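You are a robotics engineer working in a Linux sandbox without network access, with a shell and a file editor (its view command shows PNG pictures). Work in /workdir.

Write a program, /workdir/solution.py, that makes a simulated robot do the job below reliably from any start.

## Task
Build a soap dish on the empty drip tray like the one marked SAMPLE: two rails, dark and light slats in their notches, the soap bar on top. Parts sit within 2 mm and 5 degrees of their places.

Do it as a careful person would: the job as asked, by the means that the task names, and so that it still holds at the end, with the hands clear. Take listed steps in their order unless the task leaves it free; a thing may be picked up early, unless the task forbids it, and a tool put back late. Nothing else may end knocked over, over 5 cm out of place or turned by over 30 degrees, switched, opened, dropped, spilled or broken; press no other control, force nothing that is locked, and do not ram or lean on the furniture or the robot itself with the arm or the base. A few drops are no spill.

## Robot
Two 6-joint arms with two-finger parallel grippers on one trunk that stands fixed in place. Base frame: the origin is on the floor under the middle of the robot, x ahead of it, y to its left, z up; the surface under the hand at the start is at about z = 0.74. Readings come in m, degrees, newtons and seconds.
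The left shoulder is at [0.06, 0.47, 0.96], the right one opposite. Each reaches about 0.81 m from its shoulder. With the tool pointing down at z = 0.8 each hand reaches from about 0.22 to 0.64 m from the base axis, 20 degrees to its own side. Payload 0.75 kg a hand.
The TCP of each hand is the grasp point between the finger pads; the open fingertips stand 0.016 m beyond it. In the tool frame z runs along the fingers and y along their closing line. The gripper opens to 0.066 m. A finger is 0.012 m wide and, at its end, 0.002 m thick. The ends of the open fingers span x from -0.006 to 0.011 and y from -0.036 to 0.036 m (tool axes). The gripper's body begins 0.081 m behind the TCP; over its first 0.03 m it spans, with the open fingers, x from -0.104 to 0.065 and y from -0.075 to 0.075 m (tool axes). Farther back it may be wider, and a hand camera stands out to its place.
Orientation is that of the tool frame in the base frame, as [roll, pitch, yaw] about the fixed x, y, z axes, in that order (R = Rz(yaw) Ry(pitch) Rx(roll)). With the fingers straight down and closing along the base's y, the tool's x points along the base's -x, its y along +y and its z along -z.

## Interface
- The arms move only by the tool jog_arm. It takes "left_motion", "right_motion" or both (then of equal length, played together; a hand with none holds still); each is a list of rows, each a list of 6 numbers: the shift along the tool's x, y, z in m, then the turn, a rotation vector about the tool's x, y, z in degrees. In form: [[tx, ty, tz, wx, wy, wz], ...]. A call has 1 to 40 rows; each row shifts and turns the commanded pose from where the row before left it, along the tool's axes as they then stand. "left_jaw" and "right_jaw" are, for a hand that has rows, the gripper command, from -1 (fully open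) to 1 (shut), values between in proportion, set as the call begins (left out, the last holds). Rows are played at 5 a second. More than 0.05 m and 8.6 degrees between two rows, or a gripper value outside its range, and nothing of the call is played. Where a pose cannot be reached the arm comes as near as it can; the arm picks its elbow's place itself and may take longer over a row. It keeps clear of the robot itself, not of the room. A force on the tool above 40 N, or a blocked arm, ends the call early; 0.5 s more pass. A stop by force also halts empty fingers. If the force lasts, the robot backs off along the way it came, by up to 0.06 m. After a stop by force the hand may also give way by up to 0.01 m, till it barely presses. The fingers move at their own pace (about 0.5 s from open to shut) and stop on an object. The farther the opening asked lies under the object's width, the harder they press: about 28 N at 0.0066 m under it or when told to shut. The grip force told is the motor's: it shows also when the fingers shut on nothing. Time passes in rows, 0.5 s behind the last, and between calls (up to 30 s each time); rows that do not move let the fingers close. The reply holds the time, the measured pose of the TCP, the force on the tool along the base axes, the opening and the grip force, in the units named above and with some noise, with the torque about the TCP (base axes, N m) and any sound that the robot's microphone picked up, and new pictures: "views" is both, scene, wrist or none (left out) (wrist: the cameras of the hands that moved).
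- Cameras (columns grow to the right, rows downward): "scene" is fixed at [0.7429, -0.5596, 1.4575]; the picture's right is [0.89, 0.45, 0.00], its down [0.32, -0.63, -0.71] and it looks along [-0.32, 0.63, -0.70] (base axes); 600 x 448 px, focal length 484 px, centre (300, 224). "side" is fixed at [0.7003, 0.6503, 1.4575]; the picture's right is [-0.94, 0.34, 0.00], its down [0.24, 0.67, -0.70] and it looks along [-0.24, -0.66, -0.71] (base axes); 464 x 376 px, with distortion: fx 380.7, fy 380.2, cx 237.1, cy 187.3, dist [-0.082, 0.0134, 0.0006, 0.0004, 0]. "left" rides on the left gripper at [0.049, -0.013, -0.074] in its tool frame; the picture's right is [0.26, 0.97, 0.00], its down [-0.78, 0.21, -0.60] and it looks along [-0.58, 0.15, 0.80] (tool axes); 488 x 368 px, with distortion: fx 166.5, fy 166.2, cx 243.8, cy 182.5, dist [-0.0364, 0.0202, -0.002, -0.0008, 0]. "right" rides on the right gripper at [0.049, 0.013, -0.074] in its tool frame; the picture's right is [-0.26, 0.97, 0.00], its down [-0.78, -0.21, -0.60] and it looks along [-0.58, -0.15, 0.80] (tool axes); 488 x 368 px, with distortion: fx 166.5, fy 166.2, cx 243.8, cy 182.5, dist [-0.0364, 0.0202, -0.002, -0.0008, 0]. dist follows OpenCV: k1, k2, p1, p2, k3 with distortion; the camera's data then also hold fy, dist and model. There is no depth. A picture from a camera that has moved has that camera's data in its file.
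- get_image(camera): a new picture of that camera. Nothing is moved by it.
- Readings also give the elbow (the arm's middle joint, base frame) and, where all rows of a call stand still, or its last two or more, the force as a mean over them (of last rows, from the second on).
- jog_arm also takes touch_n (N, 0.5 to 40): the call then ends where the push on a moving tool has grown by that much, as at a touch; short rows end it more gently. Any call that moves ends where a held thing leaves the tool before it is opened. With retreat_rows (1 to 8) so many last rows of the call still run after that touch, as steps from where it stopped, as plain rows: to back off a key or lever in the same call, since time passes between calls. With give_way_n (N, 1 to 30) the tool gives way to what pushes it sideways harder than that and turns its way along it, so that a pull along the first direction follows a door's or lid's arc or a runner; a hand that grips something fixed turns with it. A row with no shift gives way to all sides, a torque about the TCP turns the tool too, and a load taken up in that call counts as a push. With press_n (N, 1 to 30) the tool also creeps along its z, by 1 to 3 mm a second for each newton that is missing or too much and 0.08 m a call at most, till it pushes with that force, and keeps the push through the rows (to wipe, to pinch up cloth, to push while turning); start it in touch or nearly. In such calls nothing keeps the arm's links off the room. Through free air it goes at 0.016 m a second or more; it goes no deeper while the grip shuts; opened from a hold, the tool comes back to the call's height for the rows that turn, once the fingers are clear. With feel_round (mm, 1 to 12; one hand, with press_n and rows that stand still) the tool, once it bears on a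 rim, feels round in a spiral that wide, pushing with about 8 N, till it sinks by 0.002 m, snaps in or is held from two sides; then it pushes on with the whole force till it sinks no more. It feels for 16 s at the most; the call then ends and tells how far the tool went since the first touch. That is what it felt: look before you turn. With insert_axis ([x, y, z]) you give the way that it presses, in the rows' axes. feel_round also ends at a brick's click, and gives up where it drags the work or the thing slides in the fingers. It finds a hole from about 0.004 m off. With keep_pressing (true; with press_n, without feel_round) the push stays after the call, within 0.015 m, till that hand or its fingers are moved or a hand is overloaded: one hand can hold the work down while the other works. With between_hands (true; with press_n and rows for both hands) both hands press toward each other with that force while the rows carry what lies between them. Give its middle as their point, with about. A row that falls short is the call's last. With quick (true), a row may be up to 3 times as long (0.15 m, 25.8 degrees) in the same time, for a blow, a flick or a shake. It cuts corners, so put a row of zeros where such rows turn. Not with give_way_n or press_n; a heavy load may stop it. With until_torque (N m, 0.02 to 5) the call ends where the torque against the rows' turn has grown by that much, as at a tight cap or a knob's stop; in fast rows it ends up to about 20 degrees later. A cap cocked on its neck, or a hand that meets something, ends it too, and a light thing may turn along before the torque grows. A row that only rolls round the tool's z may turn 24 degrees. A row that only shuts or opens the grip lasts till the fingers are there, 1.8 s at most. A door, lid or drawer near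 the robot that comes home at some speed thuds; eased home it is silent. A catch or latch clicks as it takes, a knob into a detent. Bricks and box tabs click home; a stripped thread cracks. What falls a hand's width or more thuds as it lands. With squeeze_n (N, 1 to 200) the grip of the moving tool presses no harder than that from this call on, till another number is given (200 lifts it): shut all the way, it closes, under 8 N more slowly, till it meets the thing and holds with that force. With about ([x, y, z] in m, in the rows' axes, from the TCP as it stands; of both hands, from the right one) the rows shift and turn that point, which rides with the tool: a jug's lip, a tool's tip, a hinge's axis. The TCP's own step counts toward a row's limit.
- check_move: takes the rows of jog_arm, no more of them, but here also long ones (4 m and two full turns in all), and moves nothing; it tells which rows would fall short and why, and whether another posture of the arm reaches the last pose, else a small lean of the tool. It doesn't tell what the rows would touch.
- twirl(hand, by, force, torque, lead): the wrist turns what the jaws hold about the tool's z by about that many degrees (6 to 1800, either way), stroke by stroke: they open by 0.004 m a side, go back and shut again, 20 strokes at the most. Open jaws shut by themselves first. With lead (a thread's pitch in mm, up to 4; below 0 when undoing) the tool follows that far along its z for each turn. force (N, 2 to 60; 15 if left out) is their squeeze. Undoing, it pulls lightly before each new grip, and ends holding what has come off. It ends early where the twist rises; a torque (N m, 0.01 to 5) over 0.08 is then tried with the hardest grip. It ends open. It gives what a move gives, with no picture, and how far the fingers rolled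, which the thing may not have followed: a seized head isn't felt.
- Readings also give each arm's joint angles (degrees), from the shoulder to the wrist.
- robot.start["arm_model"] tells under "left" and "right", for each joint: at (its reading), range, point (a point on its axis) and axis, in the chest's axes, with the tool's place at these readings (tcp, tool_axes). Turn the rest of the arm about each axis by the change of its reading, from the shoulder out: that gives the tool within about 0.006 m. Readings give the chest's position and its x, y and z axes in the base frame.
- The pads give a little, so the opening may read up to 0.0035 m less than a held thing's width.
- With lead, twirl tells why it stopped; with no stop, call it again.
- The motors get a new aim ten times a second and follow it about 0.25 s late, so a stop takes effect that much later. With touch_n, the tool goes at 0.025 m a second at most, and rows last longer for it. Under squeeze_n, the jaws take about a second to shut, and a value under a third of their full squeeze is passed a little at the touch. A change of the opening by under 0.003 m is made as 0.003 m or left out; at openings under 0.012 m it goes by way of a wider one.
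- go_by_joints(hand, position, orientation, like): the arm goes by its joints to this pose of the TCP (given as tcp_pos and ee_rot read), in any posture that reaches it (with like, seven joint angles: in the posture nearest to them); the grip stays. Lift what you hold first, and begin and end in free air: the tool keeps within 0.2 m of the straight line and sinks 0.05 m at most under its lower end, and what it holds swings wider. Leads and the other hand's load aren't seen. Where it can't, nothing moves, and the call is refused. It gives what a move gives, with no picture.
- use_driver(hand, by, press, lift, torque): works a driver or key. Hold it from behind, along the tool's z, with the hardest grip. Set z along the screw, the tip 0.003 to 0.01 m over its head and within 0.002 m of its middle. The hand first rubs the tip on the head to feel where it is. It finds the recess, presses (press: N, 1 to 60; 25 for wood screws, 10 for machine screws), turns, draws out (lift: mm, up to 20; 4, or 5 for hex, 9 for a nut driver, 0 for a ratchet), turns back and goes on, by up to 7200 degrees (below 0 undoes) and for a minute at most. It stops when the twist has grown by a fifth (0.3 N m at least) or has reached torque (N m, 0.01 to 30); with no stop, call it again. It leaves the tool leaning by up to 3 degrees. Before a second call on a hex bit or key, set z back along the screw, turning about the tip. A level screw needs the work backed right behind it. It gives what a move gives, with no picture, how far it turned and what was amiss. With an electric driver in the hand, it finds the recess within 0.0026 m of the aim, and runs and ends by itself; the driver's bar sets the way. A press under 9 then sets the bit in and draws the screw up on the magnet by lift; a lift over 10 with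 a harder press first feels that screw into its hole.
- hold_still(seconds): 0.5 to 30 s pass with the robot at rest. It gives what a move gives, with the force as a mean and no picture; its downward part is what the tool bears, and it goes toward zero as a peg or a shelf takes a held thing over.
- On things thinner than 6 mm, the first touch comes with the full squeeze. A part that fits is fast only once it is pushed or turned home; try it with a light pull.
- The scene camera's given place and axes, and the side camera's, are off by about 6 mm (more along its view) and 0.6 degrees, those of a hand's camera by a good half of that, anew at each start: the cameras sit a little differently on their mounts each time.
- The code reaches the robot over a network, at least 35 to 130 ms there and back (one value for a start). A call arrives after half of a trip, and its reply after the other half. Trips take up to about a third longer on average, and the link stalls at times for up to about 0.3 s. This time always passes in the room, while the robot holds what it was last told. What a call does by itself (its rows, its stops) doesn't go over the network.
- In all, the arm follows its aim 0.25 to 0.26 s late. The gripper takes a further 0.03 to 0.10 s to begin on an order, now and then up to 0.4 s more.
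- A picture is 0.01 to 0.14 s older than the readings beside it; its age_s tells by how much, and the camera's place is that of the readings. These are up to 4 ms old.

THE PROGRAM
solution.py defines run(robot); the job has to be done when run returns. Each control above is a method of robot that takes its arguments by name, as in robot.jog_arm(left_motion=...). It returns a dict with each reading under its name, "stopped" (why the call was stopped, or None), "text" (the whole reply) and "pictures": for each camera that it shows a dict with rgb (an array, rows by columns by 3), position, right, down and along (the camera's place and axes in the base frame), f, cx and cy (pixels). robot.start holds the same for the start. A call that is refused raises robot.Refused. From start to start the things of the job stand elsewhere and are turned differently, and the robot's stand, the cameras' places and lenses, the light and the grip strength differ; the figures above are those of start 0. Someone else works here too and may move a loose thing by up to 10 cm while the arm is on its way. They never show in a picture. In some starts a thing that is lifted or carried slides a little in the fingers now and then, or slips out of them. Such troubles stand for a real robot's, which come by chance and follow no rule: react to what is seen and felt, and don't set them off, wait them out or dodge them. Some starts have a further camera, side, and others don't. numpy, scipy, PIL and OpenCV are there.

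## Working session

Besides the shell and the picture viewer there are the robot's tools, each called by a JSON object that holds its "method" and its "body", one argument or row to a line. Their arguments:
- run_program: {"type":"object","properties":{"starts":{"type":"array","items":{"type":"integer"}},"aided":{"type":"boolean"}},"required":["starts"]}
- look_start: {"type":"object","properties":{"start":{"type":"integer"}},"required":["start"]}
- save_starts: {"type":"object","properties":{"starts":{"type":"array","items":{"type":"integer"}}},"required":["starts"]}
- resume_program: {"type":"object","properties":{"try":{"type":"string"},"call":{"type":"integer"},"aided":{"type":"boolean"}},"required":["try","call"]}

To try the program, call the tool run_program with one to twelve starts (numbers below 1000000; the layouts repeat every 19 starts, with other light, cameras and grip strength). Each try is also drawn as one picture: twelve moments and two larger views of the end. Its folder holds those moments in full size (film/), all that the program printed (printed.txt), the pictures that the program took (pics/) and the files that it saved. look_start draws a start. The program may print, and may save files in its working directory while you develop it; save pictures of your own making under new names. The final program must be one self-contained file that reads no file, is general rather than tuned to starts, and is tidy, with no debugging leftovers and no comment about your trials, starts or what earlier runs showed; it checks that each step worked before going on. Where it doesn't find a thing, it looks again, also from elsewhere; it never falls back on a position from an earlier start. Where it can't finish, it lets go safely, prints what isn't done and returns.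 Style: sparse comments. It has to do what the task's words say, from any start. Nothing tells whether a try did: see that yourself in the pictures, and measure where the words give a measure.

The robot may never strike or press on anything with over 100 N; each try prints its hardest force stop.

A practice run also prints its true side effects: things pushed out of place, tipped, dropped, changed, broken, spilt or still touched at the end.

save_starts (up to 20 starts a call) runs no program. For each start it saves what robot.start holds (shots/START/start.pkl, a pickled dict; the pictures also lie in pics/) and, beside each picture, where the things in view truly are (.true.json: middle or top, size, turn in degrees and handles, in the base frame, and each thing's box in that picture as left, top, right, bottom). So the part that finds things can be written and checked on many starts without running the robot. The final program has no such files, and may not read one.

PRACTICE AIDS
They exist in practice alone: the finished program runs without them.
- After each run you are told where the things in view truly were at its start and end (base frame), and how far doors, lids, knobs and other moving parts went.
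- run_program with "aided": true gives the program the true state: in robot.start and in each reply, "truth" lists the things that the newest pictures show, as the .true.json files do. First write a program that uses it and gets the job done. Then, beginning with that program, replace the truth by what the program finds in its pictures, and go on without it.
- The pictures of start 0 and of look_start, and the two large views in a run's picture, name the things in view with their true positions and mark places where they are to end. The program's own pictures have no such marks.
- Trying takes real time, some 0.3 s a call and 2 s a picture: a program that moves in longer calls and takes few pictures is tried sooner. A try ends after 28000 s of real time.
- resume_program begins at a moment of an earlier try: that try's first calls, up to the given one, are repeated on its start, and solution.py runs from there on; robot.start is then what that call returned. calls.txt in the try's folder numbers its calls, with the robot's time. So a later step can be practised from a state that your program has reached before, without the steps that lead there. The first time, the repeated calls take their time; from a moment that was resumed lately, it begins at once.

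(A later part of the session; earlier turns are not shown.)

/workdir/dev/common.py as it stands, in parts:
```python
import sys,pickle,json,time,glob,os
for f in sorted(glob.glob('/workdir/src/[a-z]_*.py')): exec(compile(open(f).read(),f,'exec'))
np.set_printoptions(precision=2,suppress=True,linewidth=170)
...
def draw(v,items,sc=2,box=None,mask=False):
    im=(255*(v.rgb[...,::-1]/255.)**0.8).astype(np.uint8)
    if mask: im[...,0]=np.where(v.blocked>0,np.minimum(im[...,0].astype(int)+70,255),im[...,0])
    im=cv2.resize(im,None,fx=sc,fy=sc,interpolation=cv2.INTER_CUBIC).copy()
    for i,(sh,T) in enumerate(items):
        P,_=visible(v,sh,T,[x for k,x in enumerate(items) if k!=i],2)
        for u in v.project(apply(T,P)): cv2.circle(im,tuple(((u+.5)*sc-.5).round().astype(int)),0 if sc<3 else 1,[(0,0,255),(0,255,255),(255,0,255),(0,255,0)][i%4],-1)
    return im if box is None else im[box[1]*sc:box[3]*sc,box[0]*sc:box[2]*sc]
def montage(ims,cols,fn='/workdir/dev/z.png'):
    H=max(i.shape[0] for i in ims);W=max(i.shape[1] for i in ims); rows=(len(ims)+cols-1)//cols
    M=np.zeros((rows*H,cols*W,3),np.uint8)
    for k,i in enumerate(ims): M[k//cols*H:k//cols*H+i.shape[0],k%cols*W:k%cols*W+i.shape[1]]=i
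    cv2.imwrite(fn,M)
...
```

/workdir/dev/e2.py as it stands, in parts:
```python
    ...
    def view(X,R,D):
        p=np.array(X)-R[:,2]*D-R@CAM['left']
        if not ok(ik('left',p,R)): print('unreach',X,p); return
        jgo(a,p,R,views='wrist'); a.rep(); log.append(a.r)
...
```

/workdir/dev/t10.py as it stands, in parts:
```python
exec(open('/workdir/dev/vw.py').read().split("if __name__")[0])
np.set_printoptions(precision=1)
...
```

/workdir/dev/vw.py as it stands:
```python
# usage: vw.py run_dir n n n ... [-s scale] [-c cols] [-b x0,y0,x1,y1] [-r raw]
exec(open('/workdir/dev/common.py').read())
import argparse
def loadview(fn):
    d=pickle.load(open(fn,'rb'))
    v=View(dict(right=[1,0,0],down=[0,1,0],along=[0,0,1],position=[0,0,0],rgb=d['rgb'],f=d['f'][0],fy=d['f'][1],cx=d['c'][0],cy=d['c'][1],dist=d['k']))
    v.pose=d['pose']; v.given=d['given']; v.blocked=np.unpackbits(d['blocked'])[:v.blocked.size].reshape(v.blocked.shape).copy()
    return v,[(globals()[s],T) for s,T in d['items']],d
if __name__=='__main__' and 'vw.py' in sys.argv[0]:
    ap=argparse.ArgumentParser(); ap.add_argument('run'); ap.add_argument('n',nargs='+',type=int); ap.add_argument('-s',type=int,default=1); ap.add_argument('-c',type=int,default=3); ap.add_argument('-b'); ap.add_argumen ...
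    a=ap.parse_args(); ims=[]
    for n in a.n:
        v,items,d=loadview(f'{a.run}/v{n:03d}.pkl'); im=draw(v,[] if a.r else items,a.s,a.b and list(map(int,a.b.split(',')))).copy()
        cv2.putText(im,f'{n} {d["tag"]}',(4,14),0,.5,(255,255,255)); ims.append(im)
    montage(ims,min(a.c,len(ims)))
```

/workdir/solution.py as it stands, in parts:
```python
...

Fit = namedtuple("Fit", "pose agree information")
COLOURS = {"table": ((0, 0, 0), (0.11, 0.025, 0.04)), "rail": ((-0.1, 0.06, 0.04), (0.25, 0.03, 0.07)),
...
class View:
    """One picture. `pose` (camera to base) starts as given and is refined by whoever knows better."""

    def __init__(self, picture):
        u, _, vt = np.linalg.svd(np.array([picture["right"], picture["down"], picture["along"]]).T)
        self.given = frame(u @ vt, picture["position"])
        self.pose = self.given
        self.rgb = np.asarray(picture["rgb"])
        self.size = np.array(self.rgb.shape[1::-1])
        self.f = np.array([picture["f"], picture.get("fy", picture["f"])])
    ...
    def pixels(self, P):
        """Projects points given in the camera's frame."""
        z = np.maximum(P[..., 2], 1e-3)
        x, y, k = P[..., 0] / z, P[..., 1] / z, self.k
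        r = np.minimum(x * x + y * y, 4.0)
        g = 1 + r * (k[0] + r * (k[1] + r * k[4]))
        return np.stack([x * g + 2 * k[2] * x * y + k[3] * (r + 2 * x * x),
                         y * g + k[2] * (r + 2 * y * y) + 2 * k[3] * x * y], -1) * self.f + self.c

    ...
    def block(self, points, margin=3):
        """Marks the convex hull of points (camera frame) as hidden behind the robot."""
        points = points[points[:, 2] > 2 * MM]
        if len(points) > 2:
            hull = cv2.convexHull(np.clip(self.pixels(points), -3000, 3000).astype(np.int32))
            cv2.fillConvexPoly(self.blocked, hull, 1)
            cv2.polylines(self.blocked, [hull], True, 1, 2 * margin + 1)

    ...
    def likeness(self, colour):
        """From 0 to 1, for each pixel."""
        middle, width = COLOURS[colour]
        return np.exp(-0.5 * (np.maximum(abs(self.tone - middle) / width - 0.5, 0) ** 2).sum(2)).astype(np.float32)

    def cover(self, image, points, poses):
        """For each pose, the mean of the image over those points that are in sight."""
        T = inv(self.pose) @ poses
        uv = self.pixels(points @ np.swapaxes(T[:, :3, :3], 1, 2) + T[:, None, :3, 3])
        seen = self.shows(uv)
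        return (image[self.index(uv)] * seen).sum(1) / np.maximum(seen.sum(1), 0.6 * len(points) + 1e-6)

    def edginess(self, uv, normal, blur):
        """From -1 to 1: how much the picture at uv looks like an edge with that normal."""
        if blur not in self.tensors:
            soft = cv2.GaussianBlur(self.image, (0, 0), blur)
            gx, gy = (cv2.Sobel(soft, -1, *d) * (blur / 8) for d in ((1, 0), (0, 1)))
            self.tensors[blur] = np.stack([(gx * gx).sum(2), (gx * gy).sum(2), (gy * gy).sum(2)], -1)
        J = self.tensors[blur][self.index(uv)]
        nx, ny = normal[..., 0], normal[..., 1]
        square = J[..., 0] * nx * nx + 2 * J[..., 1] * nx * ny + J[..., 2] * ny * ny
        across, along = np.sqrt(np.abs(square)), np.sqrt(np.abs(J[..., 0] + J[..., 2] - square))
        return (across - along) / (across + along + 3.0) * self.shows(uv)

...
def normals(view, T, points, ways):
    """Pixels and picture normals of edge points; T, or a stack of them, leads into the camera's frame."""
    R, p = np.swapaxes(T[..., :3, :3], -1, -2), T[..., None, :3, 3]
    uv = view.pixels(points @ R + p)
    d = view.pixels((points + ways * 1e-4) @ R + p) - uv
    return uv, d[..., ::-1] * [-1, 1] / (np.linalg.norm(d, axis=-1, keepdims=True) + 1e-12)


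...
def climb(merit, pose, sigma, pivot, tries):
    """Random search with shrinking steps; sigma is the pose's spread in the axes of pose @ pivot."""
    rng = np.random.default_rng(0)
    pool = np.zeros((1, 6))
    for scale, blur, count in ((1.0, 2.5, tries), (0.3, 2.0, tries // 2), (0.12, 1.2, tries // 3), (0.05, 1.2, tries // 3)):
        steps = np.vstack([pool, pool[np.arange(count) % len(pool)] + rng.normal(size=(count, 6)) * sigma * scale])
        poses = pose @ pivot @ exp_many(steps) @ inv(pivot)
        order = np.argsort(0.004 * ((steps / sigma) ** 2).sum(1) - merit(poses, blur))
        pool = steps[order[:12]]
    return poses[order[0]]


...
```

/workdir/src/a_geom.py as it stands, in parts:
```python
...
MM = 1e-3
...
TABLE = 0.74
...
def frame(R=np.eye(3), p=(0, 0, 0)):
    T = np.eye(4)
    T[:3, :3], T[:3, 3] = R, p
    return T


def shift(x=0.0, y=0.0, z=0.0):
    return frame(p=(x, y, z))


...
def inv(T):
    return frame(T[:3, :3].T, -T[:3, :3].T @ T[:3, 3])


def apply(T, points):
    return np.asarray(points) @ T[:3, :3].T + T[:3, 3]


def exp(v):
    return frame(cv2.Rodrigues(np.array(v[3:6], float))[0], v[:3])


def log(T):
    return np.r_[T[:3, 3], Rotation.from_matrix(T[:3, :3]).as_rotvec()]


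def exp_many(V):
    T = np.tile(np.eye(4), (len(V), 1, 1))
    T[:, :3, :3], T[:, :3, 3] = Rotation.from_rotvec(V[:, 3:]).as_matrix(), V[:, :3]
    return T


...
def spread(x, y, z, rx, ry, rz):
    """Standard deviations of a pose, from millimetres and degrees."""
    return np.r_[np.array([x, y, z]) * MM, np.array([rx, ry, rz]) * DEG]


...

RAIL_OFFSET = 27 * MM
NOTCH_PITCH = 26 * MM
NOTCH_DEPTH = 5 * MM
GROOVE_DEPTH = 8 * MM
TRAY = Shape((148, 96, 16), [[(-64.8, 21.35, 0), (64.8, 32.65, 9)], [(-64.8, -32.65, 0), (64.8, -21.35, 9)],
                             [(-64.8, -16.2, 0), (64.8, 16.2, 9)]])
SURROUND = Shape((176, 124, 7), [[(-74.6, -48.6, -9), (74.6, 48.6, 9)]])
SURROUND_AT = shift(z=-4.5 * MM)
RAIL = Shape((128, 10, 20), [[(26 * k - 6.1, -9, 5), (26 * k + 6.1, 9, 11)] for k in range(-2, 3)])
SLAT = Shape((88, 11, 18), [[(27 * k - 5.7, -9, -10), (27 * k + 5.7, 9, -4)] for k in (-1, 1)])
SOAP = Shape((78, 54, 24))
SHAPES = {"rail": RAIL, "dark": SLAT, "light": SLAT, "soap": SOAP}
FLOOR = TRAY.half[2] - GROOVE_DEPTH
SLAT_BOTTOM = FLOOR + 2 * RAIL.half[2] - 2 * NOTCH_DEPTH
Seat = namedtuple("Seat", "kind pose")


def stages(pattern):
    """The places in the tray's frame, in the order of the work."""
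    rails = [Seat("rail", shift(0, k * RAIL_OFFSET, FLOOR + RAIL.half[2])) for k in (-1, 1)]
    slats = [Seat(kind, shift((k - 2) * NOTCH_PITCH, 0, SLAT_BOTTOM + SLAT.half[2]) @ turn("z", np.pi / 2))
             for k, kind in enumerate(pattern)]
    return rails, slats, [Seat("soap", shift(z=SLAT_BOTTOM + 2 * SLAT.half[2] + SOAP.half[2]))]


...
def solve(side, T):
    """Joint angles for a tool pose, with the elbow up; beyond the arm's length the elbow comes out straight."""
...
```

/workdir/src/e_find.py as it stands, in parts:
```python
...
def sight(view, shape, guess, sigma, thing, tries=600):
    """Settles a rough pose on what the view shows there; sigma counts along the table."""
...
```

View /workdir/dev/z.png

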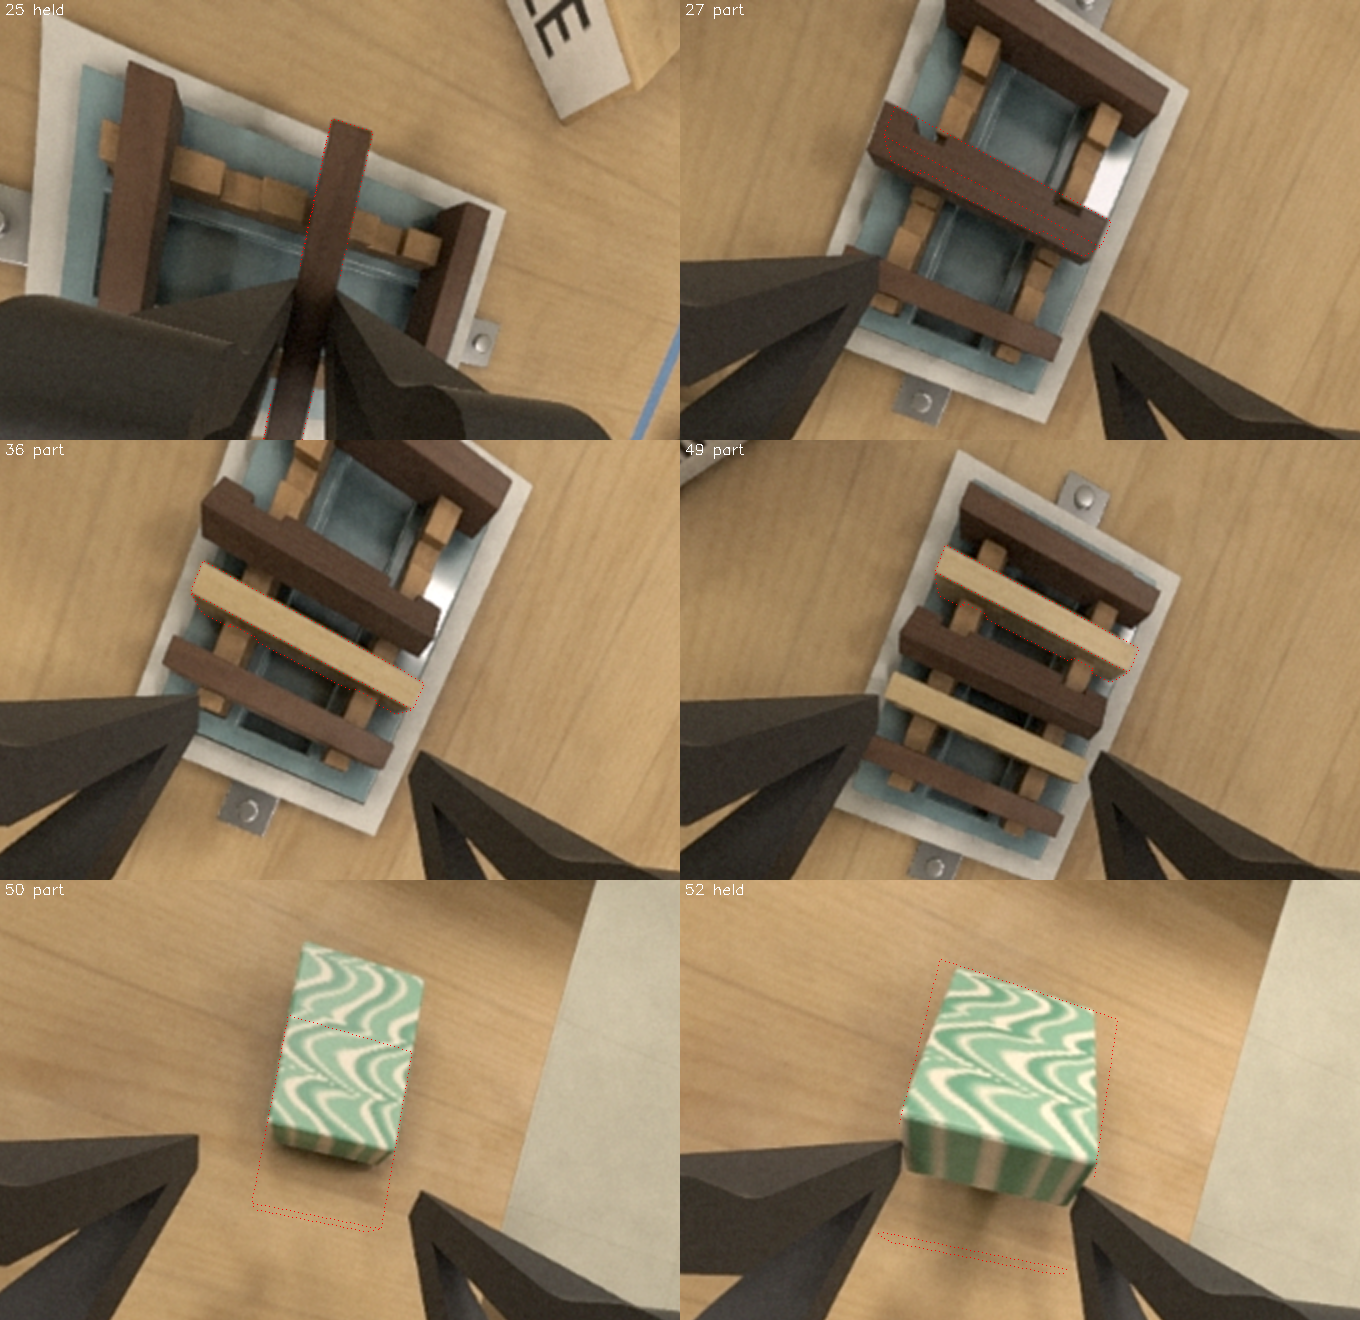

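```bash
cd /workdir && cp -r src src_v1 && python - <<'EOF'
p='src/a_geom.py'; s=open(p).read()
a=s.index("\n\nWhole = "); b=s.index("\n\nRAIL_OFFSET")
s=s[:a]+s[b:]
s=s.replace('SHAPES = {"rail": RAIL, "dark": SLAT, "light": SLAT, "soap": SOAP}','SHAPES = {"tray": TRAY, "surround": SURROUND, "rail": RAIL, "dark": SLAT, "light": SLAT, "soap": SOAP}')
s=s.replace('Seat = namedtuple("Seat", "kind pose")','Body = namedtuple("Body", "kind pose")\nEMPTY_TRAY = [Body("tray", np.eye(4)), Body("surround", shift(z=-4.5 * MM))]')
s=s.replace("SURROUND_AT = shift(z=-4.5 * MM)\n","")
s=s.replace("Seat(","Body(")
s=s.replace('''def stages(pattern):''','''def placed(bodies, pose):
    return [Body(kind, pose @ at) for kind, at in bodies]


def alone(kind):
    return [Body(kind, np.eye(4))]


def stages(pattern):''')
open(p,'w').write(s)
EOF
cat > src/b_vis.py <<'EOF'


# ---------------------------------------------------------------- vision

# Tones: brightness, red over green and green over blue, as logarithms and against the table.
TONES = {"tray": (-0.1, -0.4, -0.38), "surround": (0.3, -0.22, -0.27), "rail": (-0.15, 0.05, 0.03),
         "dark": (-0.57, 0.04, -0.12), "light": (0.24, -0.05, -0.04), "soap": (0.26, -0.33, -0.16)}
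TONE_DOUBT = np.array([0.3, 0.06, 0.08])
TO_TONE = np.array([[1 / 3, 1, 0], [1 / 3, -1, 1], [1 / 3, 0, -1]], np.float32)
TABLE_POINTS = np.array(list(product(np.arange(0.28, 0.8, 0.015), np.arange(-0.28, 0.33, 0.015), [TABLE])))
Fit = namedtuple("Fit", "pose agree information")
Edges = namedtuple("Edges", "points ways steps")


class View:
    """One picture. `pose` (camera to base) starts as given and is refined by whoever knows better."""

    def __init__(self, picture):
        u, _, vt = np.linalg.svd(np.array([picture["right"], picture["down"], picture["along"]]).T)
        self.given = frame(u @ vt, picture["position"])
        self.pose = self.given
        self.rgb = np.asarray(picture["rgb"])
        self.size = np.array(self.rgb.shape[1::-1])
        self.f = np.array([picture["f"], picture.get("fy", picture["f"])])
        self.c = np.array([picture["cx"], picture["cy"]])
        self.k = np.array(picture.get("dist", np.zeros(5)), float)
        self.image = self.rgb.astype(np.float32)
        self.blocked = np.zeros(self.rgb.shape[:2], np.uint8)
        self.tensors = {}

    def pixels(self, P):
        """Projects points given in the camera's frame."""
        z = np.maximum(P[..., 2], 1e-3)
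        x, y, k = P[..., 0] / z, P[..., 1] / z, self.k
        r = np.minimum(x * x + y * y, 4.0)
        g = 1 + r * (k[0] + r * (k[1] + r * k[4]))
        return np.stack([x * g + 2 * k[2] * x * y + k[3] * (r + 2 * x * x),
                         y * g + k[2] * (r + 2 * y * y) + 2 * k[3] * x * y], -1) * self.f + self.c

    def project(self, points):
        return self.pixels(apply(inv(self.pose), points))

    def index(self, uv):
        i = np.clip(np.rint(uv), 0, self.size - 1).astype(int)
        return i[..., 1], i[..., 0]

    def shows(self, uv):
        return ((uv > 3) & (uv < self.size - 4)).all(-1) & (self.blocked[self.index(uv)] == 0)

    def block(self, points, margin=3):
        """Marks the convex hull of points (camera frame) as hidden behind the robot."""
        points = points[points[:, 2] > 2 * MM]
        if len(points) > 2:
            hull = cv2.convexHull(np.clip(self.pixels(points), -3000, 3000).astype(np.int32))
            cv2.fillConvexPoly(self.blocked, hull, 1)
            cv2.polylines(self.blocked, [hull], True, 1, 2 * margin + 1)

    @cached_property
    def tone(self):
        tone = np.log(cv2.GaussianBlur(self.image, (0, 0), 0.8) + 8) @ TO_TONE
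        uv = self.project(TABLE_POINTS)
        seen = self.shows(uv)
        tone -= np.median(tone[self.index(uv[seen])] if seen.any() else tone.reshape(-1, 3), axis=0)
        small, ground = tone[::4, ::4], 0
        for width in ((0.3, 0.04, 0.07), (0.15, 0.03, 0.05)):
            weight = np.exp(-0.5 * (((small - ground) / width) ** 2).sum(2))[..., None]
            ground = cv2.GaussianBlur(small * weight, (0, 0), 6) / (cv2.GaussianBlur(weight, (0, 0), 6)[..., None] + 1e-3)
        return tone - cv2.resize(ground, tuple(self.size)).astype(np.float32)

    def likeness(self, tone, width):
        """From 0 to 1, for each pixel."""
        return np.exp(-0.5 * (np.maximum(abs(self.tone - tone) / width - 0.5, 0) ** 2).sum(2)).astype(np.float32)

    def cover(self, image, points, poses):
        """For each pose, the mean of the image over those points that are in sight."""
        T = inv(self.pose) @ poses
        uv = self.pixels(points @ np.swapaxes(T[:, :3, :3], 1, 2) + T[:, None, :3, 3])
        seen = self.shows(uv)
        return (image[self.index(uv)] * seen).sum(1) / np.maximum(seen.sum(1), 0.6 * len(points) + 1e-6)

    def edginess(self, uv, normal, blur):
        """From -1 to 1: how much the picture at uv looks like an edge with that normal."""
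        if blur not in self.tensors:
            soft = cv2.GaussianBlur(np.sqrt(self.image + 4) * 16, (0, 0), blur)
            gx, gy = (cv2.Sobel(soft, -1, *d) * (blur / 8) for d in ((1, 0), (0, 1)))
            self.tensors[blur] = np.stack([(gx * gx).sum(2), (gx * gy).sum(2), (gy * gy).sum(2)], -1)
        J = self.tensors[blur][self.index(uv)]
        nx, ny = normal[..., 0], normal[..., 1]
        square = J[..., 0] * nx * nx + 2 * J[..., 1] * nx * ny + J[..., 2] * ny * ny
        across, along = np.sqrt(np.abs(square)), np.sqrt(np.abs(J[..., 0] + J[..., 2] - square))
        return (across - along) / (across + along + 3.0) * self.shows(uv)

    def find_edges(self, uv, normal, steps, reach):
        """For each point, the edges along its normal: their offsets, and how well (0 to 1) they suit the expected step."""
        s = np.arange(-reach - 2.25, reach + 2.26, 0.5)
        along = np.arange(-2.0, 2.1)[:, None] * (normal[:, ::-1] * [1, -1])[:, None, None]
        grid = (uv[:, None, None] + s[:, None, None] * normal[:, None, None] + along).astype(np.float32)
        profile = cv2.remap(self.image, grid.reshape(len(uv), -1, 2), None, cv2.INTER_CUBIC, borderMode=cv2.BORDER_REPLICATE)
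        profile = np.maximum(profile.reshape(len(uv), len(s), 5, 3).mean(2), 0)
        g = np.linalg.norm(profile[:, 3:] - profile[:, :-3], axis=2)
        a, b, c = g[:, 1:-3], g[:, 2:-2], g[:, 3:-1]
        offsets = s[3:-4] + 0.25 + np.clip(0.25 * (a - c) / np.minimum(a - 2 * b + c, -1e-6), -0.25, 0.25)
        contrast = b * 8 / np.sqrt((profile[:, 5:-2] + profile[:, 2:-5]).mean(2) / 2 + 4)
        tone = np.log(profile + 8) @ TO_TONE / TONE_DOUBT
        size = (steps ** 2).sum(1, keepdims=True)
        lack = np.maximum(0.5 * size - ((tone[:, 7:] - tone[:, :-7]) * steps[:, None]).sum(2), 0)
        suits = np.exp(-0.5 * lack ** 2 / (1 + size + (0.15 * size) ** 2))
        return offsets, ((b >= a) & (b > c)) * np.clip((contrast - 2) / 8, 0, 1) * suits


def unit(vectors):
    return vectors / (np.linalg.norm(vectors, axis=-1, keepdims=True) + 1e-12)


def cast(eye, targets, bodies):
    """How far beyond each target the ray from the eye first meets a body, and the tone that it should show there."""
    rays = unit(targets - eye)
    depth, tone = np.full(len(rays), 9.0), np.zeros((len(rays), 3))
    for kind, pose in bodies:
        start, ways = apply(inv(pose), eye), rays @ pose[:3, :3] + 1e-12
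        hull = (SHAPES[kind].corners[[0, -1]] - start) / ways[:, None]
        which = np.flatnonzero(hull.min(1).max(1) < hull.max(1).min(1))
        t = (SHAPES[kind].boxes - start) / ways[which, None, None]
        enter = t.min(2)
        near = np.where((enter.max(2) < t.max(2).min(2)) & (enter.max(2) > 0), enter.max(2), 9.0)
        first = np.arange(len(which)), near.argmin(1)
        nearer = near[first] < depth[which]
        shade = 0.6 * (abs(pose[2, :3])[enter[first].argmax(1)] - 1)
        depth[which[nearer]], tone[which[nearer]] = near[first][nearer], TONES[kind] + np.outer(shade[nearer], (1, 0, 0))
    return depth - np.linalg.norm(targets - eye, axis=1), tone


def in_sight(view, points, bodies):
    keep = view.shows(view.project(points))
    keep[keep] = cast(view.pose[:3, 3], points[keep], bodies)[0] > -0.3 * MM
    return keep


def normals(view, T, points, ways):
    """Pixels and picture normals of edge points; T, or a stack of them, leads into the camera's frame."""
    R, p = np.swapaxes(T[..., :3, :3], -1, -2), T[..., None, :3, 3]
    uv = view.pixels(points @ R + p)
    return uv, unit(view.pixels((points + ways * 1e-4) @ R + p) - uv)[..., ::-1] * [-1, 1]


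def edge_points(view, edges, T, spacing):
    """Points and directions along edges, evenly spaced in the picture."""
    ends = apply(T, edges)
    depth = np.maximum(ends[..., 2], 5 * MM)
    length = np.linalg.norm(np.diff(ends[..., :2] / depth[..., None], axis=1)[:, 0], axis=1) * view.f[0]
    count = np.clip(length / spacing, length > 3.5, 60).astype(int) * (ends[..., 2].min(1) > 5 * MM)
    which = np.repeat(np.arange(len(edges)), count)
    u = (np.arange(len(which)) - np.repeat(np.cumsum(count) - count, count) + 0.5) / count[which]
    u = u * depth[which, 0] / (u * depth[which, 0] + (1 - u) * depth[which, 1])
    span = edges[which, 1] - edges[which, 0]
    return edges[which, 0] + u[:, None] * span, unit(span)


def visible(view, model, pose, others=(), spacing=4):
    """The edges of a model (bodies in the frame of the pose) that the view shows, with the step in tone across them."""
    bodies, eye = [*placed(model, pose), *others], view.pose[:3, 3]
    points, ways = edge_points(view, np.concatenate([apply(at, SHAPES[kind].edges) for kind, at in model]),
                               inv(view.pose) @ pose, spacing)
    keep = in_sight(view, apply(pose, points), bodies)
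    points, ways = points[keep], ways[keep]
    spots = apply(pose, points)
    aside = unit(np.cross(spots - eye, ways @ pose[:3, :3].T)) * np.linalg.norm(spots - eye, axis=1)[:, None] * 0.3 / view.f[0]
    steps = 0
    for sign in (-1, 1):
        beyond, tone = cast(eye, spots + sign * aside, bodies)
        shadow = np.minimum(beyond, spots[:, 2] - TABLE + 3 * MM)
        steps = steps + sign * (tone - np.outer((shadow > 2 * MM) & (shadow < 26 * MM), (0.2, 0, 0))) / TONE_DOUBT
    return Edges(points, ways, steps)


def edge_merit(view, edges, poses, blur):
    return view.edginess(*normals(view, inv(view.pose) @ poses, *edges[:2]), blur).sum(1) / max(len(edges.points), 15)


def climb(merit, pose, sigma, pivot, tries):
    """Random search with shrinking steps; sigma is the pose's spread in the axes of pose @ pivot."""
    rng = np.random.default_rng(0)
    pool = np.zeros((1, 6))
    for scale, blur, count in ((1.0, 2.5, tries), (0.3, 2.0, tries // 2), (0.12, 1.2, tries // 3), (0.05, 1.2, tries // 3)):
        steps = np.vstack([pool, pool[np.arange(count) % len(pool)] + rng.normal(size=(count, 6)) * sigma * scale])
        poses = pose @ pivot @ exp_many(steps) @ inv(pivot)
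        order = np.argsort(0.004 * ((steps / sigma) ** 2).sum(1) - merit(poses, blur))
        pool = steps[order[:12]]
    return poses[order[0]]


def best_step(J, offsets, suits, x, sigma, reach):
    """Searches the linearised problem for the step that brings the most edge points onto fitting edges."""
    rng, ticks = np.random.default_rng(0), np.arange(-reach, reach + 0.1, 0.2)
    order = np.argsort(-suits, axis=1)[:, :6]
    offsets, suits = (np.take_along_axis(a, order, 1)[..., None] for a in (offsets, suits))
    pool, rows = np.zeros((1, 6)), np.arange(len(J))
    for stride, width in ((reach / 2, max(reach / 5, 1.0)), (max(reach / 6, 0.8), 0.8), (0.5, 0.6), (0.25, 0.45), (0.12, 0.45)):
        table = (suits * np.exp(-0.5 * ((ticks - offsets) / width) ** 2)).max(1)
        table[:, [0, -1]] = 0
        scatter = np.linalg.cholesky(np.linalg.inv(3 * J.T @ J / len(J) / stride ** 2 + np.diag(sigma ** -2.0)))
        noise = rng.normal(size=(len(pool), 3000 // len(pool), 6)) @ scatter.T
        steps = pool[:, None] + noise * (np.arange(noise.shape[1]) > 0)[:, None]
        merit = table[rows, np.clip((steps @ J.T + reach) / 0.2 + 0.5, 0, len(ticks) - 1).astype(int)].mean(2)
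        merit -= 0.003 * (((x + steps) / sigma) ** 2).sum(2)
        pool = steps[0, np.argsort(-merit[0])[:20]] if len(pool) == 1 else steps[np.arange(len(pool)), merit.argmax(1)]
    return pool[merit.max(1).argmax()]


def fit_edges(view, edges_at, pose, sigma, pivot=np.eye(4), prior=None, reach=5):
    """Fits edges to a fraction of a pixel, from up to `reach` pixels off; sigma counts in the axes of prior @ pivot."""
    prior = pose if prior is None else prior
    x = log(inv(prior @ pivot) @ pose @ pivot)

    def at(x):
        return prior @ pivot @ exp(x) @ inv(pivot)

    for wide in (reach, 2, 2):
        points, ways, steps = edges_at(at(x))
        if len(points) < 6:
            return Fit(at(x), 0.0, np.zeros((6, 6)))
        uv, normal = normals(view, inv(view.pose) @ at(x), points, ways)
        J = np.stack([((view.project(apply(at(x + d), points)) - uv) * normal).sum(1) / 1e-5 for d in np.eye(6) * 1e-5], 1)
        offsets, suits = view.find_edges(uv, normal, steps, wide)
        gap = uv[:, None] - uv
        across = abs((gap * normal).sum(2))
        clear = np.where(((across > 0.3) & (across < 2.5) & ((gap ** 2).sum(2) < 16)).any(1), 0.3, 1.0)
        step = best_step(J, offsets, suits, x, sigma, wide) if wide > 2 else np.zeros(6)
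        for width in (0.8, 0.6, 0.45, 0.45, 0.45):
            miss = offsets - (J @ step)[:, None]
            nearest = np.arange(len(J)), (suits / (1 + (miss / width) ** 2)).argmax(1)
            weight = clear * suits[nearest] / (1 + (miss[nearest] / width) ** 2) ** 2
            information = J.T * weight @ J
            step = np.linalg.solve(information + np.diag(sigma ** -2.0), J.T @ (weight * offsets[nearest]) - x / sigma ** 2)
        x = x + step
    expected = clear * np.clip(np.linalg.norm(steps, axis=1) / 1.5, 0.15, 1)
    agree = expected @ ((abs(miss[nearest]) < 0.8) & (suits[nearest] > 0.3)) / max(expected.sum(), 8)
    return Fit(at(x), agree, information)


def align(view, model, pose, sigma, others=(), pivot=np.eye(4), prior=None, reach=5):
    return fit_edges(view, lambda at: visible(view, model, at, others), pose, sigma, pivot, prior, reach)


# One finger in the tool's frame, y counted from its pad: three sharp edges and three convex lumps.
FINGER_EDGES = MM * np.array([[(10.08, 0.19, 16.63), (2.48, 0.0, 16.3)], [(-1.62, 0.26, 15.05), (-22.83, 6.08, -44.0)],
                              [(8.79, 2.62, 15.85), (13.79, 12.41, -8.2)]])
FINGER_LUMPS = [MM * np.array(lump) for lump in (
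    [(10, 0, 16.6), (9, 2.6, 16), (-1, 0, 16), (-1, 2.6, 16), (-27, 7, -55), (-27, 26, -55), (20, 5, -38), (20, 25, -38)],
    [(x, y, z) for x, z in ((20, -37), (25.5, -40), (28, -46), (27, -55), (20, -60)) for y in (6, 28)],
    [(x, y, z) for x in (-25, 0, 21) for y in (7, 20, 36) for z in (-56, -68)])]


def both_fingers(points, gap):
    one = points + [0, gap / 2, 0]
    return np.concatenate([one, one * [1, -1, 1]])


def block_fingers(view, mount, gap):
    for lump in FINGER_LUMPS:
        for points in np.split(both_fingers(lump, gap), 2):
            view.block(apply(inv(mount), points))


def find_mount(view, mount, gap):
    """Where the hand camera truly sits on the tool, from the outline of the open fingers, and how well they fit."""
    tool = view.pose @ inv(mount)
    points, ways = edge_points(view, both_fingers(FINGER_EDGES, gap), inv(mount), 3)
    edges, sigma = Edges(points, ways, np.zeros_like(points)), spread(4.5, 4.5, 4.5, 0.2, 0.2, 0.2)
    rough = climb(lambda poses, blur: edge_merit(view, edges, poses, blur), tool, sigma, mount, 4000)
    fit = fit_edges(view, lambda at: edges, rough, sigma, mount, tool, 3)
    return inv(fit.pose) @ view.pose, fit.agree
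EOF
python - <<'EOF'
p='/workdir/dev/common.py'; s=open(p).read()
s=s.replace("""    for i,(sh,T) in enumerate(items):
        P,_=visible(v,sh,T,[x for k,x in enumerate(items) if k!=i],2)""","""    for i,(kd,T) in enumerate(items):
        P=visible(v,alone(kd),T,[x for k,x in enumerate(items) if k!=i],2).points""")
s=s.replace("for f in sorted(glob.glob('/workdir/src/[a-z]_*.py')):","for f in sorted(glob.glob('/workdir/src/[%s]_*.py'%os.environ.get('SRC','a-z'))):")
open(p,'w').write(s)
p='/workdir/dev/vw.py'; s=open(p).read()
s=s.replace("return v,[(globals()[s],T) for s,T in d['items']],d","return v,[Body(d['parts'][d['part']][0] if 'part' in d else {'SLAT':'dark'}.get(s,s.lower()),T) for s,T in d['items']],d")
open(p,'w').write(s)
EOF
cat > dev/t11.py <<'EOF'
# relative accuracy of tray and part fits against the truth
exec(open('/workdir/dev/vw.py').read().split("if __name__")[0])
np.set_printoptions(precision=1)
run=sys.argv[1]; rng=np.random.default_rng(1); rows=[]; ims=[]
def kind_name(n): return 'rail' if 'rail' in n else 'soap' if 'soap bar' in n else n.split()[0] if 'slat' in n else None
N=len(glob.glob(run+'/v*.pkl'))
for n in range(1,N):
    v,items,d=loadview(f'{run}/v{n:03d}.pkl')
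    if d['tag']!='tray': continue
    v2,it2,d2=loadview(f'{run}/v{n+1:03d}.pkl')
    if d2['call']!=d['call']: continue
    tray=d['tray']; kind,pose=it2[0]
    if os.environ.get('SQ'): v.image=v.image
    seated=[Body(k,s) for k,T,s in d['parts'] if s is not None]
    out=[]
    for k in range(3):
        sg=spread(1.5,1.5,1.5,.5,.5,.5); g=tray@exp(rng.normal(size=6)*sg*.7); t0=time.time()
        model=(EMPTY_TRAY if os.environ.get('FR') else EMPTY_TRAY[:1])+(seated if not os.environ.get('NS') else [])
        rest=placed([b for b in EMPTY_TRAY+seated if not any(b is m for m in model)],g)
        f=align(v,model,g,sg*2,rest+[Body(kind,pose)],reach=7); out.append(log(inv(tray)@f.pose)*U)
    dt=time.time()-t0
    tt=[t for t in d['truth'] if t['name']=='drip tray']; tc=np.array(tt[0]['centre']) if tt else tray[:3,3]
    v.pose=tray@inv(f.pose)@v.pose; pose=tray@inv(f.pose)@pose
    p=align(v,alone(kind),pose,spread(2,2,2,.7,3,1),placed(EMPTY_TRAY+seated,tray),reach=3)
    t=min([t for t in d['truth'] if kind_name(t['name'])==kind],key=lambda t:np.linalg.norm(t['centre']-pose[:3,3]))
    e=((p.pose[:3,3]-tray[:3,3])-(t['centre']-tc))/MM; rows.append(e)
    print(n,d['busy'][0],'%.2f'%f.agree,out[-1],'sc %.1f'%np.ptp(np.array(out)[:,:3],axis=0).max(),'|',d2['tag'],kind,'%.2f'%p.agree,'err',e,'t %.1f'%dt)
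rows=np.array(rows); print('median',np.median(rows,0),'mad',np.median(abs(rows-np.median(rows,0)),0))
EOF
SRC=a-b python dev/t11.py runs/016_start0
```

```text
4 r 0.96 [ 0.1 -0.1  0.2  0.3 -0.3 -0.2] sc 0.2 | held dark 0.85 err [ 1.3 -0.1 -2.4] t 0.1
6 r 0.95 [-0.1 -0.  -0.1  0.4 -0.1 -0. ] sc 0.4 | held dark 0.84 err [ 1.   0.3 -2.3] t 0.1
8 r 0.82 [-0.4 -0.4 -0.9 -0.7  0.3  0.1] sc 0.9 | part dark 0.95 err [ 1.4  1.3 -0.7] t 0.2
13 l 0.95 [ 0.1 -0.   0.1 -0.   0.2  0. ] sc 0.2 | held dark 0.86 err [ 0.   0.5 -1. ] t 0.1
15 l 0.96 [-0.1 -0.   0.1 -0.1  0.1  0.1] sc 0.1 | held dark 0.85 err [ 0.7  0.8 -2.2] t 0.1
17 l 0.83 [-0.1 -0.   0.1 -0.3  0.2 -0.1] sc 0.1 | part dark 0.96 err [-0.1 -0.  -2.4] t 0.3
22 l 0.85 [ 0.   0.   0.1 -0.3  0.2  0.1] sc 0.1 | held dark 0.97 err [-0.4  1.5 -0. ] t 0.2
24 l 0.84 [-0.  -0.   0.3 -0.3 -0.2 -0.1] sc 0.1 | held dark 0.96 err [-0.6  0.3 -1. ] t 0.2
26 l 0.78 [ 0.  -0.1 -0.  -0.   0.2  0.1] sc 0.1 | part dark 0.35 err [-0.8 -3.8 -6.2] t 0.3
31 l 0.77 [-0.1 -0.2  0.5 -0.   0.6  0.3] sc 0.1 | held light 0.76 err [ 0.8  0.1 -3.2] t 0.1
33 l 0.73 [-0.1 -0.2  0.4 -0.2  0.3  0.2] sc 0.3 | held light 0.79 err [ 0.1  0.3 -3.2] t 0.1
35 l 0.71 [-0.3 -0.   0.6  0.2  0.7 -0.1] sc 0.6 | part light 0.86 err [-0.4 -0.8 -3.1] t 0.3
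44 l 0.68 [ 0.1 -0.2  0.5 -0.3 -0.5 -0.3] sc 0.0 | held light 0.86 err [-0.2 -0.9 -1.4] t 0.2
46 l 0.66 [ 0.1 -0.1  0.3 -0.2 -0.4 -0.1] sc 0.0 | held light 0.88 err [ 0.4 -0.9 -1. ] t 0.2
48 l 0.68 [ 0.1 -0.1 -0.1  0.4 -0.2 -0. ] sc 0.2 | part light 0.82 err [ 0.3 -0.4 -0.2] t 0.3
median [ 0.1  0.1 -2.2] mad [0.5 0.5 1.1]
```

```bash
cd /workdir && (NS=1 SRC=a-b python dev/t11.py runs/016_start0 | cut -c1-130) & (cd /workdir; FR=1 SRC=a-b python dev/t11.py runs/016_start0 > /tmp/o2; sleep 3; cut -c1-130 /tmp/o2); wait
```

```text
4 r 0.98 [ 0.   0.  -0.2  0.5 -0.2 -0.1] sc 0.1 | held dark 0.85 err [ 1.4  0.  -1.9] t 0.1
6 r 0.93 [ 0.   0.5 -1.   0.4  0.5  0.1] sc 0.5 | held dark 0.84 err [ 0.4  0.7 -0.9] t 0.1
8 r 0.69 [-1.  -0.4 -0.8 -0.8  0.7  0.1] sc 0.6 | part dark 0.95 err [ 1.5  0.9 -0.5] t 0.2
13 l 0.98 [-0.   0.1 -0.4  0.4  0.1  0.1] sc 0.7 | held dark 0.86 err [ 0.3  0.3 -0.5] t 0.1
15 l 0.97 [-0.   0.1 -0.3  0.3  0.1  0.2] sc 0.6 | held dark 0.84 err [ 0.9  0.8 -1.7] t 0.1
17 l 0.83 [ 0.4  0.2 -3.8  0.1 -0.2  0.1] sc 0.2 | part dark 0.94 err [-0.   0.3  1.9] t 0.2
22 l 0.70 [-0.  -0.1 -0.3  0.3  0.3  0.1] sc 0.2 | held dark 0.97 err [0.2 1.6 0.3] t 0.2
24 l 0.61 [-0.2  0.1 -0.6  0.6 -0.1  0. ] sc 1.8 | held dark 0.96 err [-0.1  0.2 -0.1] t 0.1
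26 l 0.62 [-1.4 -0.2  0.1  0.2  0.1  0.1] sc 0.6 | part dark 0.35 err [-0.7 -5.3 -6.3] t 0.2
31 l 0.88 [-0.3  0.1  0.  -0.2  0.3  0.2] sc 0.1 | held light 0.76 err [ 0.4 -0.4 -2.6] t 0.1
33 l 0.78 [-0.3  0.1  0.2 -0.6  0.2  0.2] sc 2.3 | held light 0.77 err [-0.5  0.  -3. ] t 0.1
35 l 0.75 [ 0.9 -0.5 -0.8 -0.3 -0.3  0.5] sc 0.1 | part light 0.84 err [ 0.2  0.2 -1.3] t 0.2
44 l 0.74 [-0.3  0.1 -0.4  0.5 -0.2  0.1] sc 0.2 | held light 0.86 err [-0.1 -1.1 -0.4] t 0.1
46 l 0.73 [-0.2  0.  -0.4  0.6  0.1  0.2] sc 0.6 | held light 0.90 err [ 0.6 -1.  -0.1] t 0.1
48 l 0.72 [ 0.3  0.2 -0.  -0.3  0.5  0.1] sc 0.5 | part light 0.82 err [-0.2  0.   0.1] t 0.1
median [ 0.2  0.2 -0.5] mad [0.4 0.5 0.8]
4 r 0.82 [-0.8  0.5 -1.1  0.5 -0.1 -0. ] sc 0.2 | held dark 0.85 err [ 0.9 -0.8 -0.9] t 0.2
6 r 0.81 [-0.9  0.4 -1.   0.5  0.3  0.1] sc 1.9 | held dark 0.84 err [ 0.6 -0.4 -1. ] t 0.2
8 r 0.83 [-0.7 -0.5 -1.3 -0.8  0.4  0. ] sc 0.1 | part dark 0.95 err [ 1.6  1.1 -0.2] t 0.6
13 l 0.79 [-0.3 -0.2  0.5  0.   0.4  0.1] sc 1.5 | held dark 0.86 err [ 0.3  0.3 -1.7] t 0.3
15 l 0.82 [ 1.   0.  -0.6 -1.6 -0.5 -0.1] sc 1.0 | held dark 0.84 err [-0.5  1.4 -0.9] t 0.3
17 l 0.77 [-0.   0.1  0.  -0.1  0.1  0. ] sc 0.0 | part dark 0.96 err [ 0.   0.  -2.3] t 0.3
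22 l 0.80 [ 0.  -0.7  0.4 -1.7 -0.3 -0. ] sc 0.1 | held dark 0.97 err [-1.   1.1 -0.4] t 0.2
24 l 0.78 [ 0.  -0.5  0.6 -1.8 -0.3 -0. ] sc 0.1 | held dark 0.96 err [-1.   0.3 -1.4] t 0.2
26 l 0.78 [ 0.1  0.  -0.1  0.3  0.   0.1] sc 0.0 | part dark 0.35 err [-0.8 -3.8 -6.1] t 0.3
31 l 0.73 [ 0.6  0.1 -0.8 -1.1 -0.5 -0.1] sc 0.1 | held light 0.78 err [-0.6 -0.1 -1.4] t 0.2
33 l 0.68 [ 0.4 -0.1 -0.3 -1.1 -0.8 -0.2] sc 0.3 | held light 0.79 err [-0.8  0.1 -2. ] t 0.2
35 l 0.64 [-0.  -0.   0.2  0.2  0.6  0. ] sc 0.2 | part light 0.86 err [-0.3 -0.4 -2.6] t 0.4
44 l 0.65 [-0.3  0.1 -0.3 -0.5 -0.1 -0.1] sc 0.2 | held light 0.87 err [-0.8 -0.9 -0.4] t 0.2
46 l 0.65 [0.2 0.1 0.1 0.7 0.  0.2] sc 0.1 | held light 0.93 err [ 0.6 -0.6 -0.6] t 0.3
48 l 0.69 [ 0.2 -0.4 -0.7 -0.6 -0.5 -0. ] sc 0.1 | part light 0.80 err [ 0.3 -0.4  0.3] t 0.4
median [-0.3 -0.1 -1. ] mad [0.6 0.5 0.6]
```

```bash
cd /workdir && cat > dev/t12.py <<'EOF'
exec(open('/workdir/dev/vw.py').read().split("if __name__")[0])
np.set_printoptions(precision=1)
v,items,d=loadview('runs/016_start0/v017.pkl'); v2,it2,d2=loadview('runs/016_start0/v018.pkl')
tray=d['tray']; seated=[Body(k,s) for k,T,s in d['parts'] if s is not None]; kind,pose=it2[0]
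f=align(v,EMPTY_TRAY[:1]+seated,tray,spread(3,3,3,1,1,1),placed(EMPTY_TRAY[1:],tray)+it2)
B=placed(EMPTY_TRAY+seated,f.pose)+it2
for i,b in enumerate(B):
    g=align(v,alone(b.kind),b.pose,spread(3,3,3,.1,.1,1),B[:i]+B[i+1:]); print(b.kind,'%.2f'%g.agree,(inv(f.pose)@g.pose)[:3,3]/MM, np.sqrt(np.diag(np.linalg.inv(g.information+np.diag(spread(3,3,3,.1,.1,1)**-2))))[:3]/MM)
montage([draw(v,B,6,(150,0,360,200))],1)
EOF
SRC=a-b python dev/t12.py
```

```text
tray 0.80 [ 0.4  0.3 -3.9] [0.2 0.1 0.4]
surround 0.99 [ 1.4 -0.6 -7. ] [0.2 0.1 0.3]
rail 0.98 [  0.1 -26.8   9.6] [0.4 0.2 0.8]
rail 0.97 [ 0.4 27.4  9.5] [0.4 0.2 0.9]
dark 0.75 [52.9  1.  18.3] [0.7 2.  2. ]
dark 0.96 [-50.7   1.3  15.6] [0.8 0.4 1.7]
```

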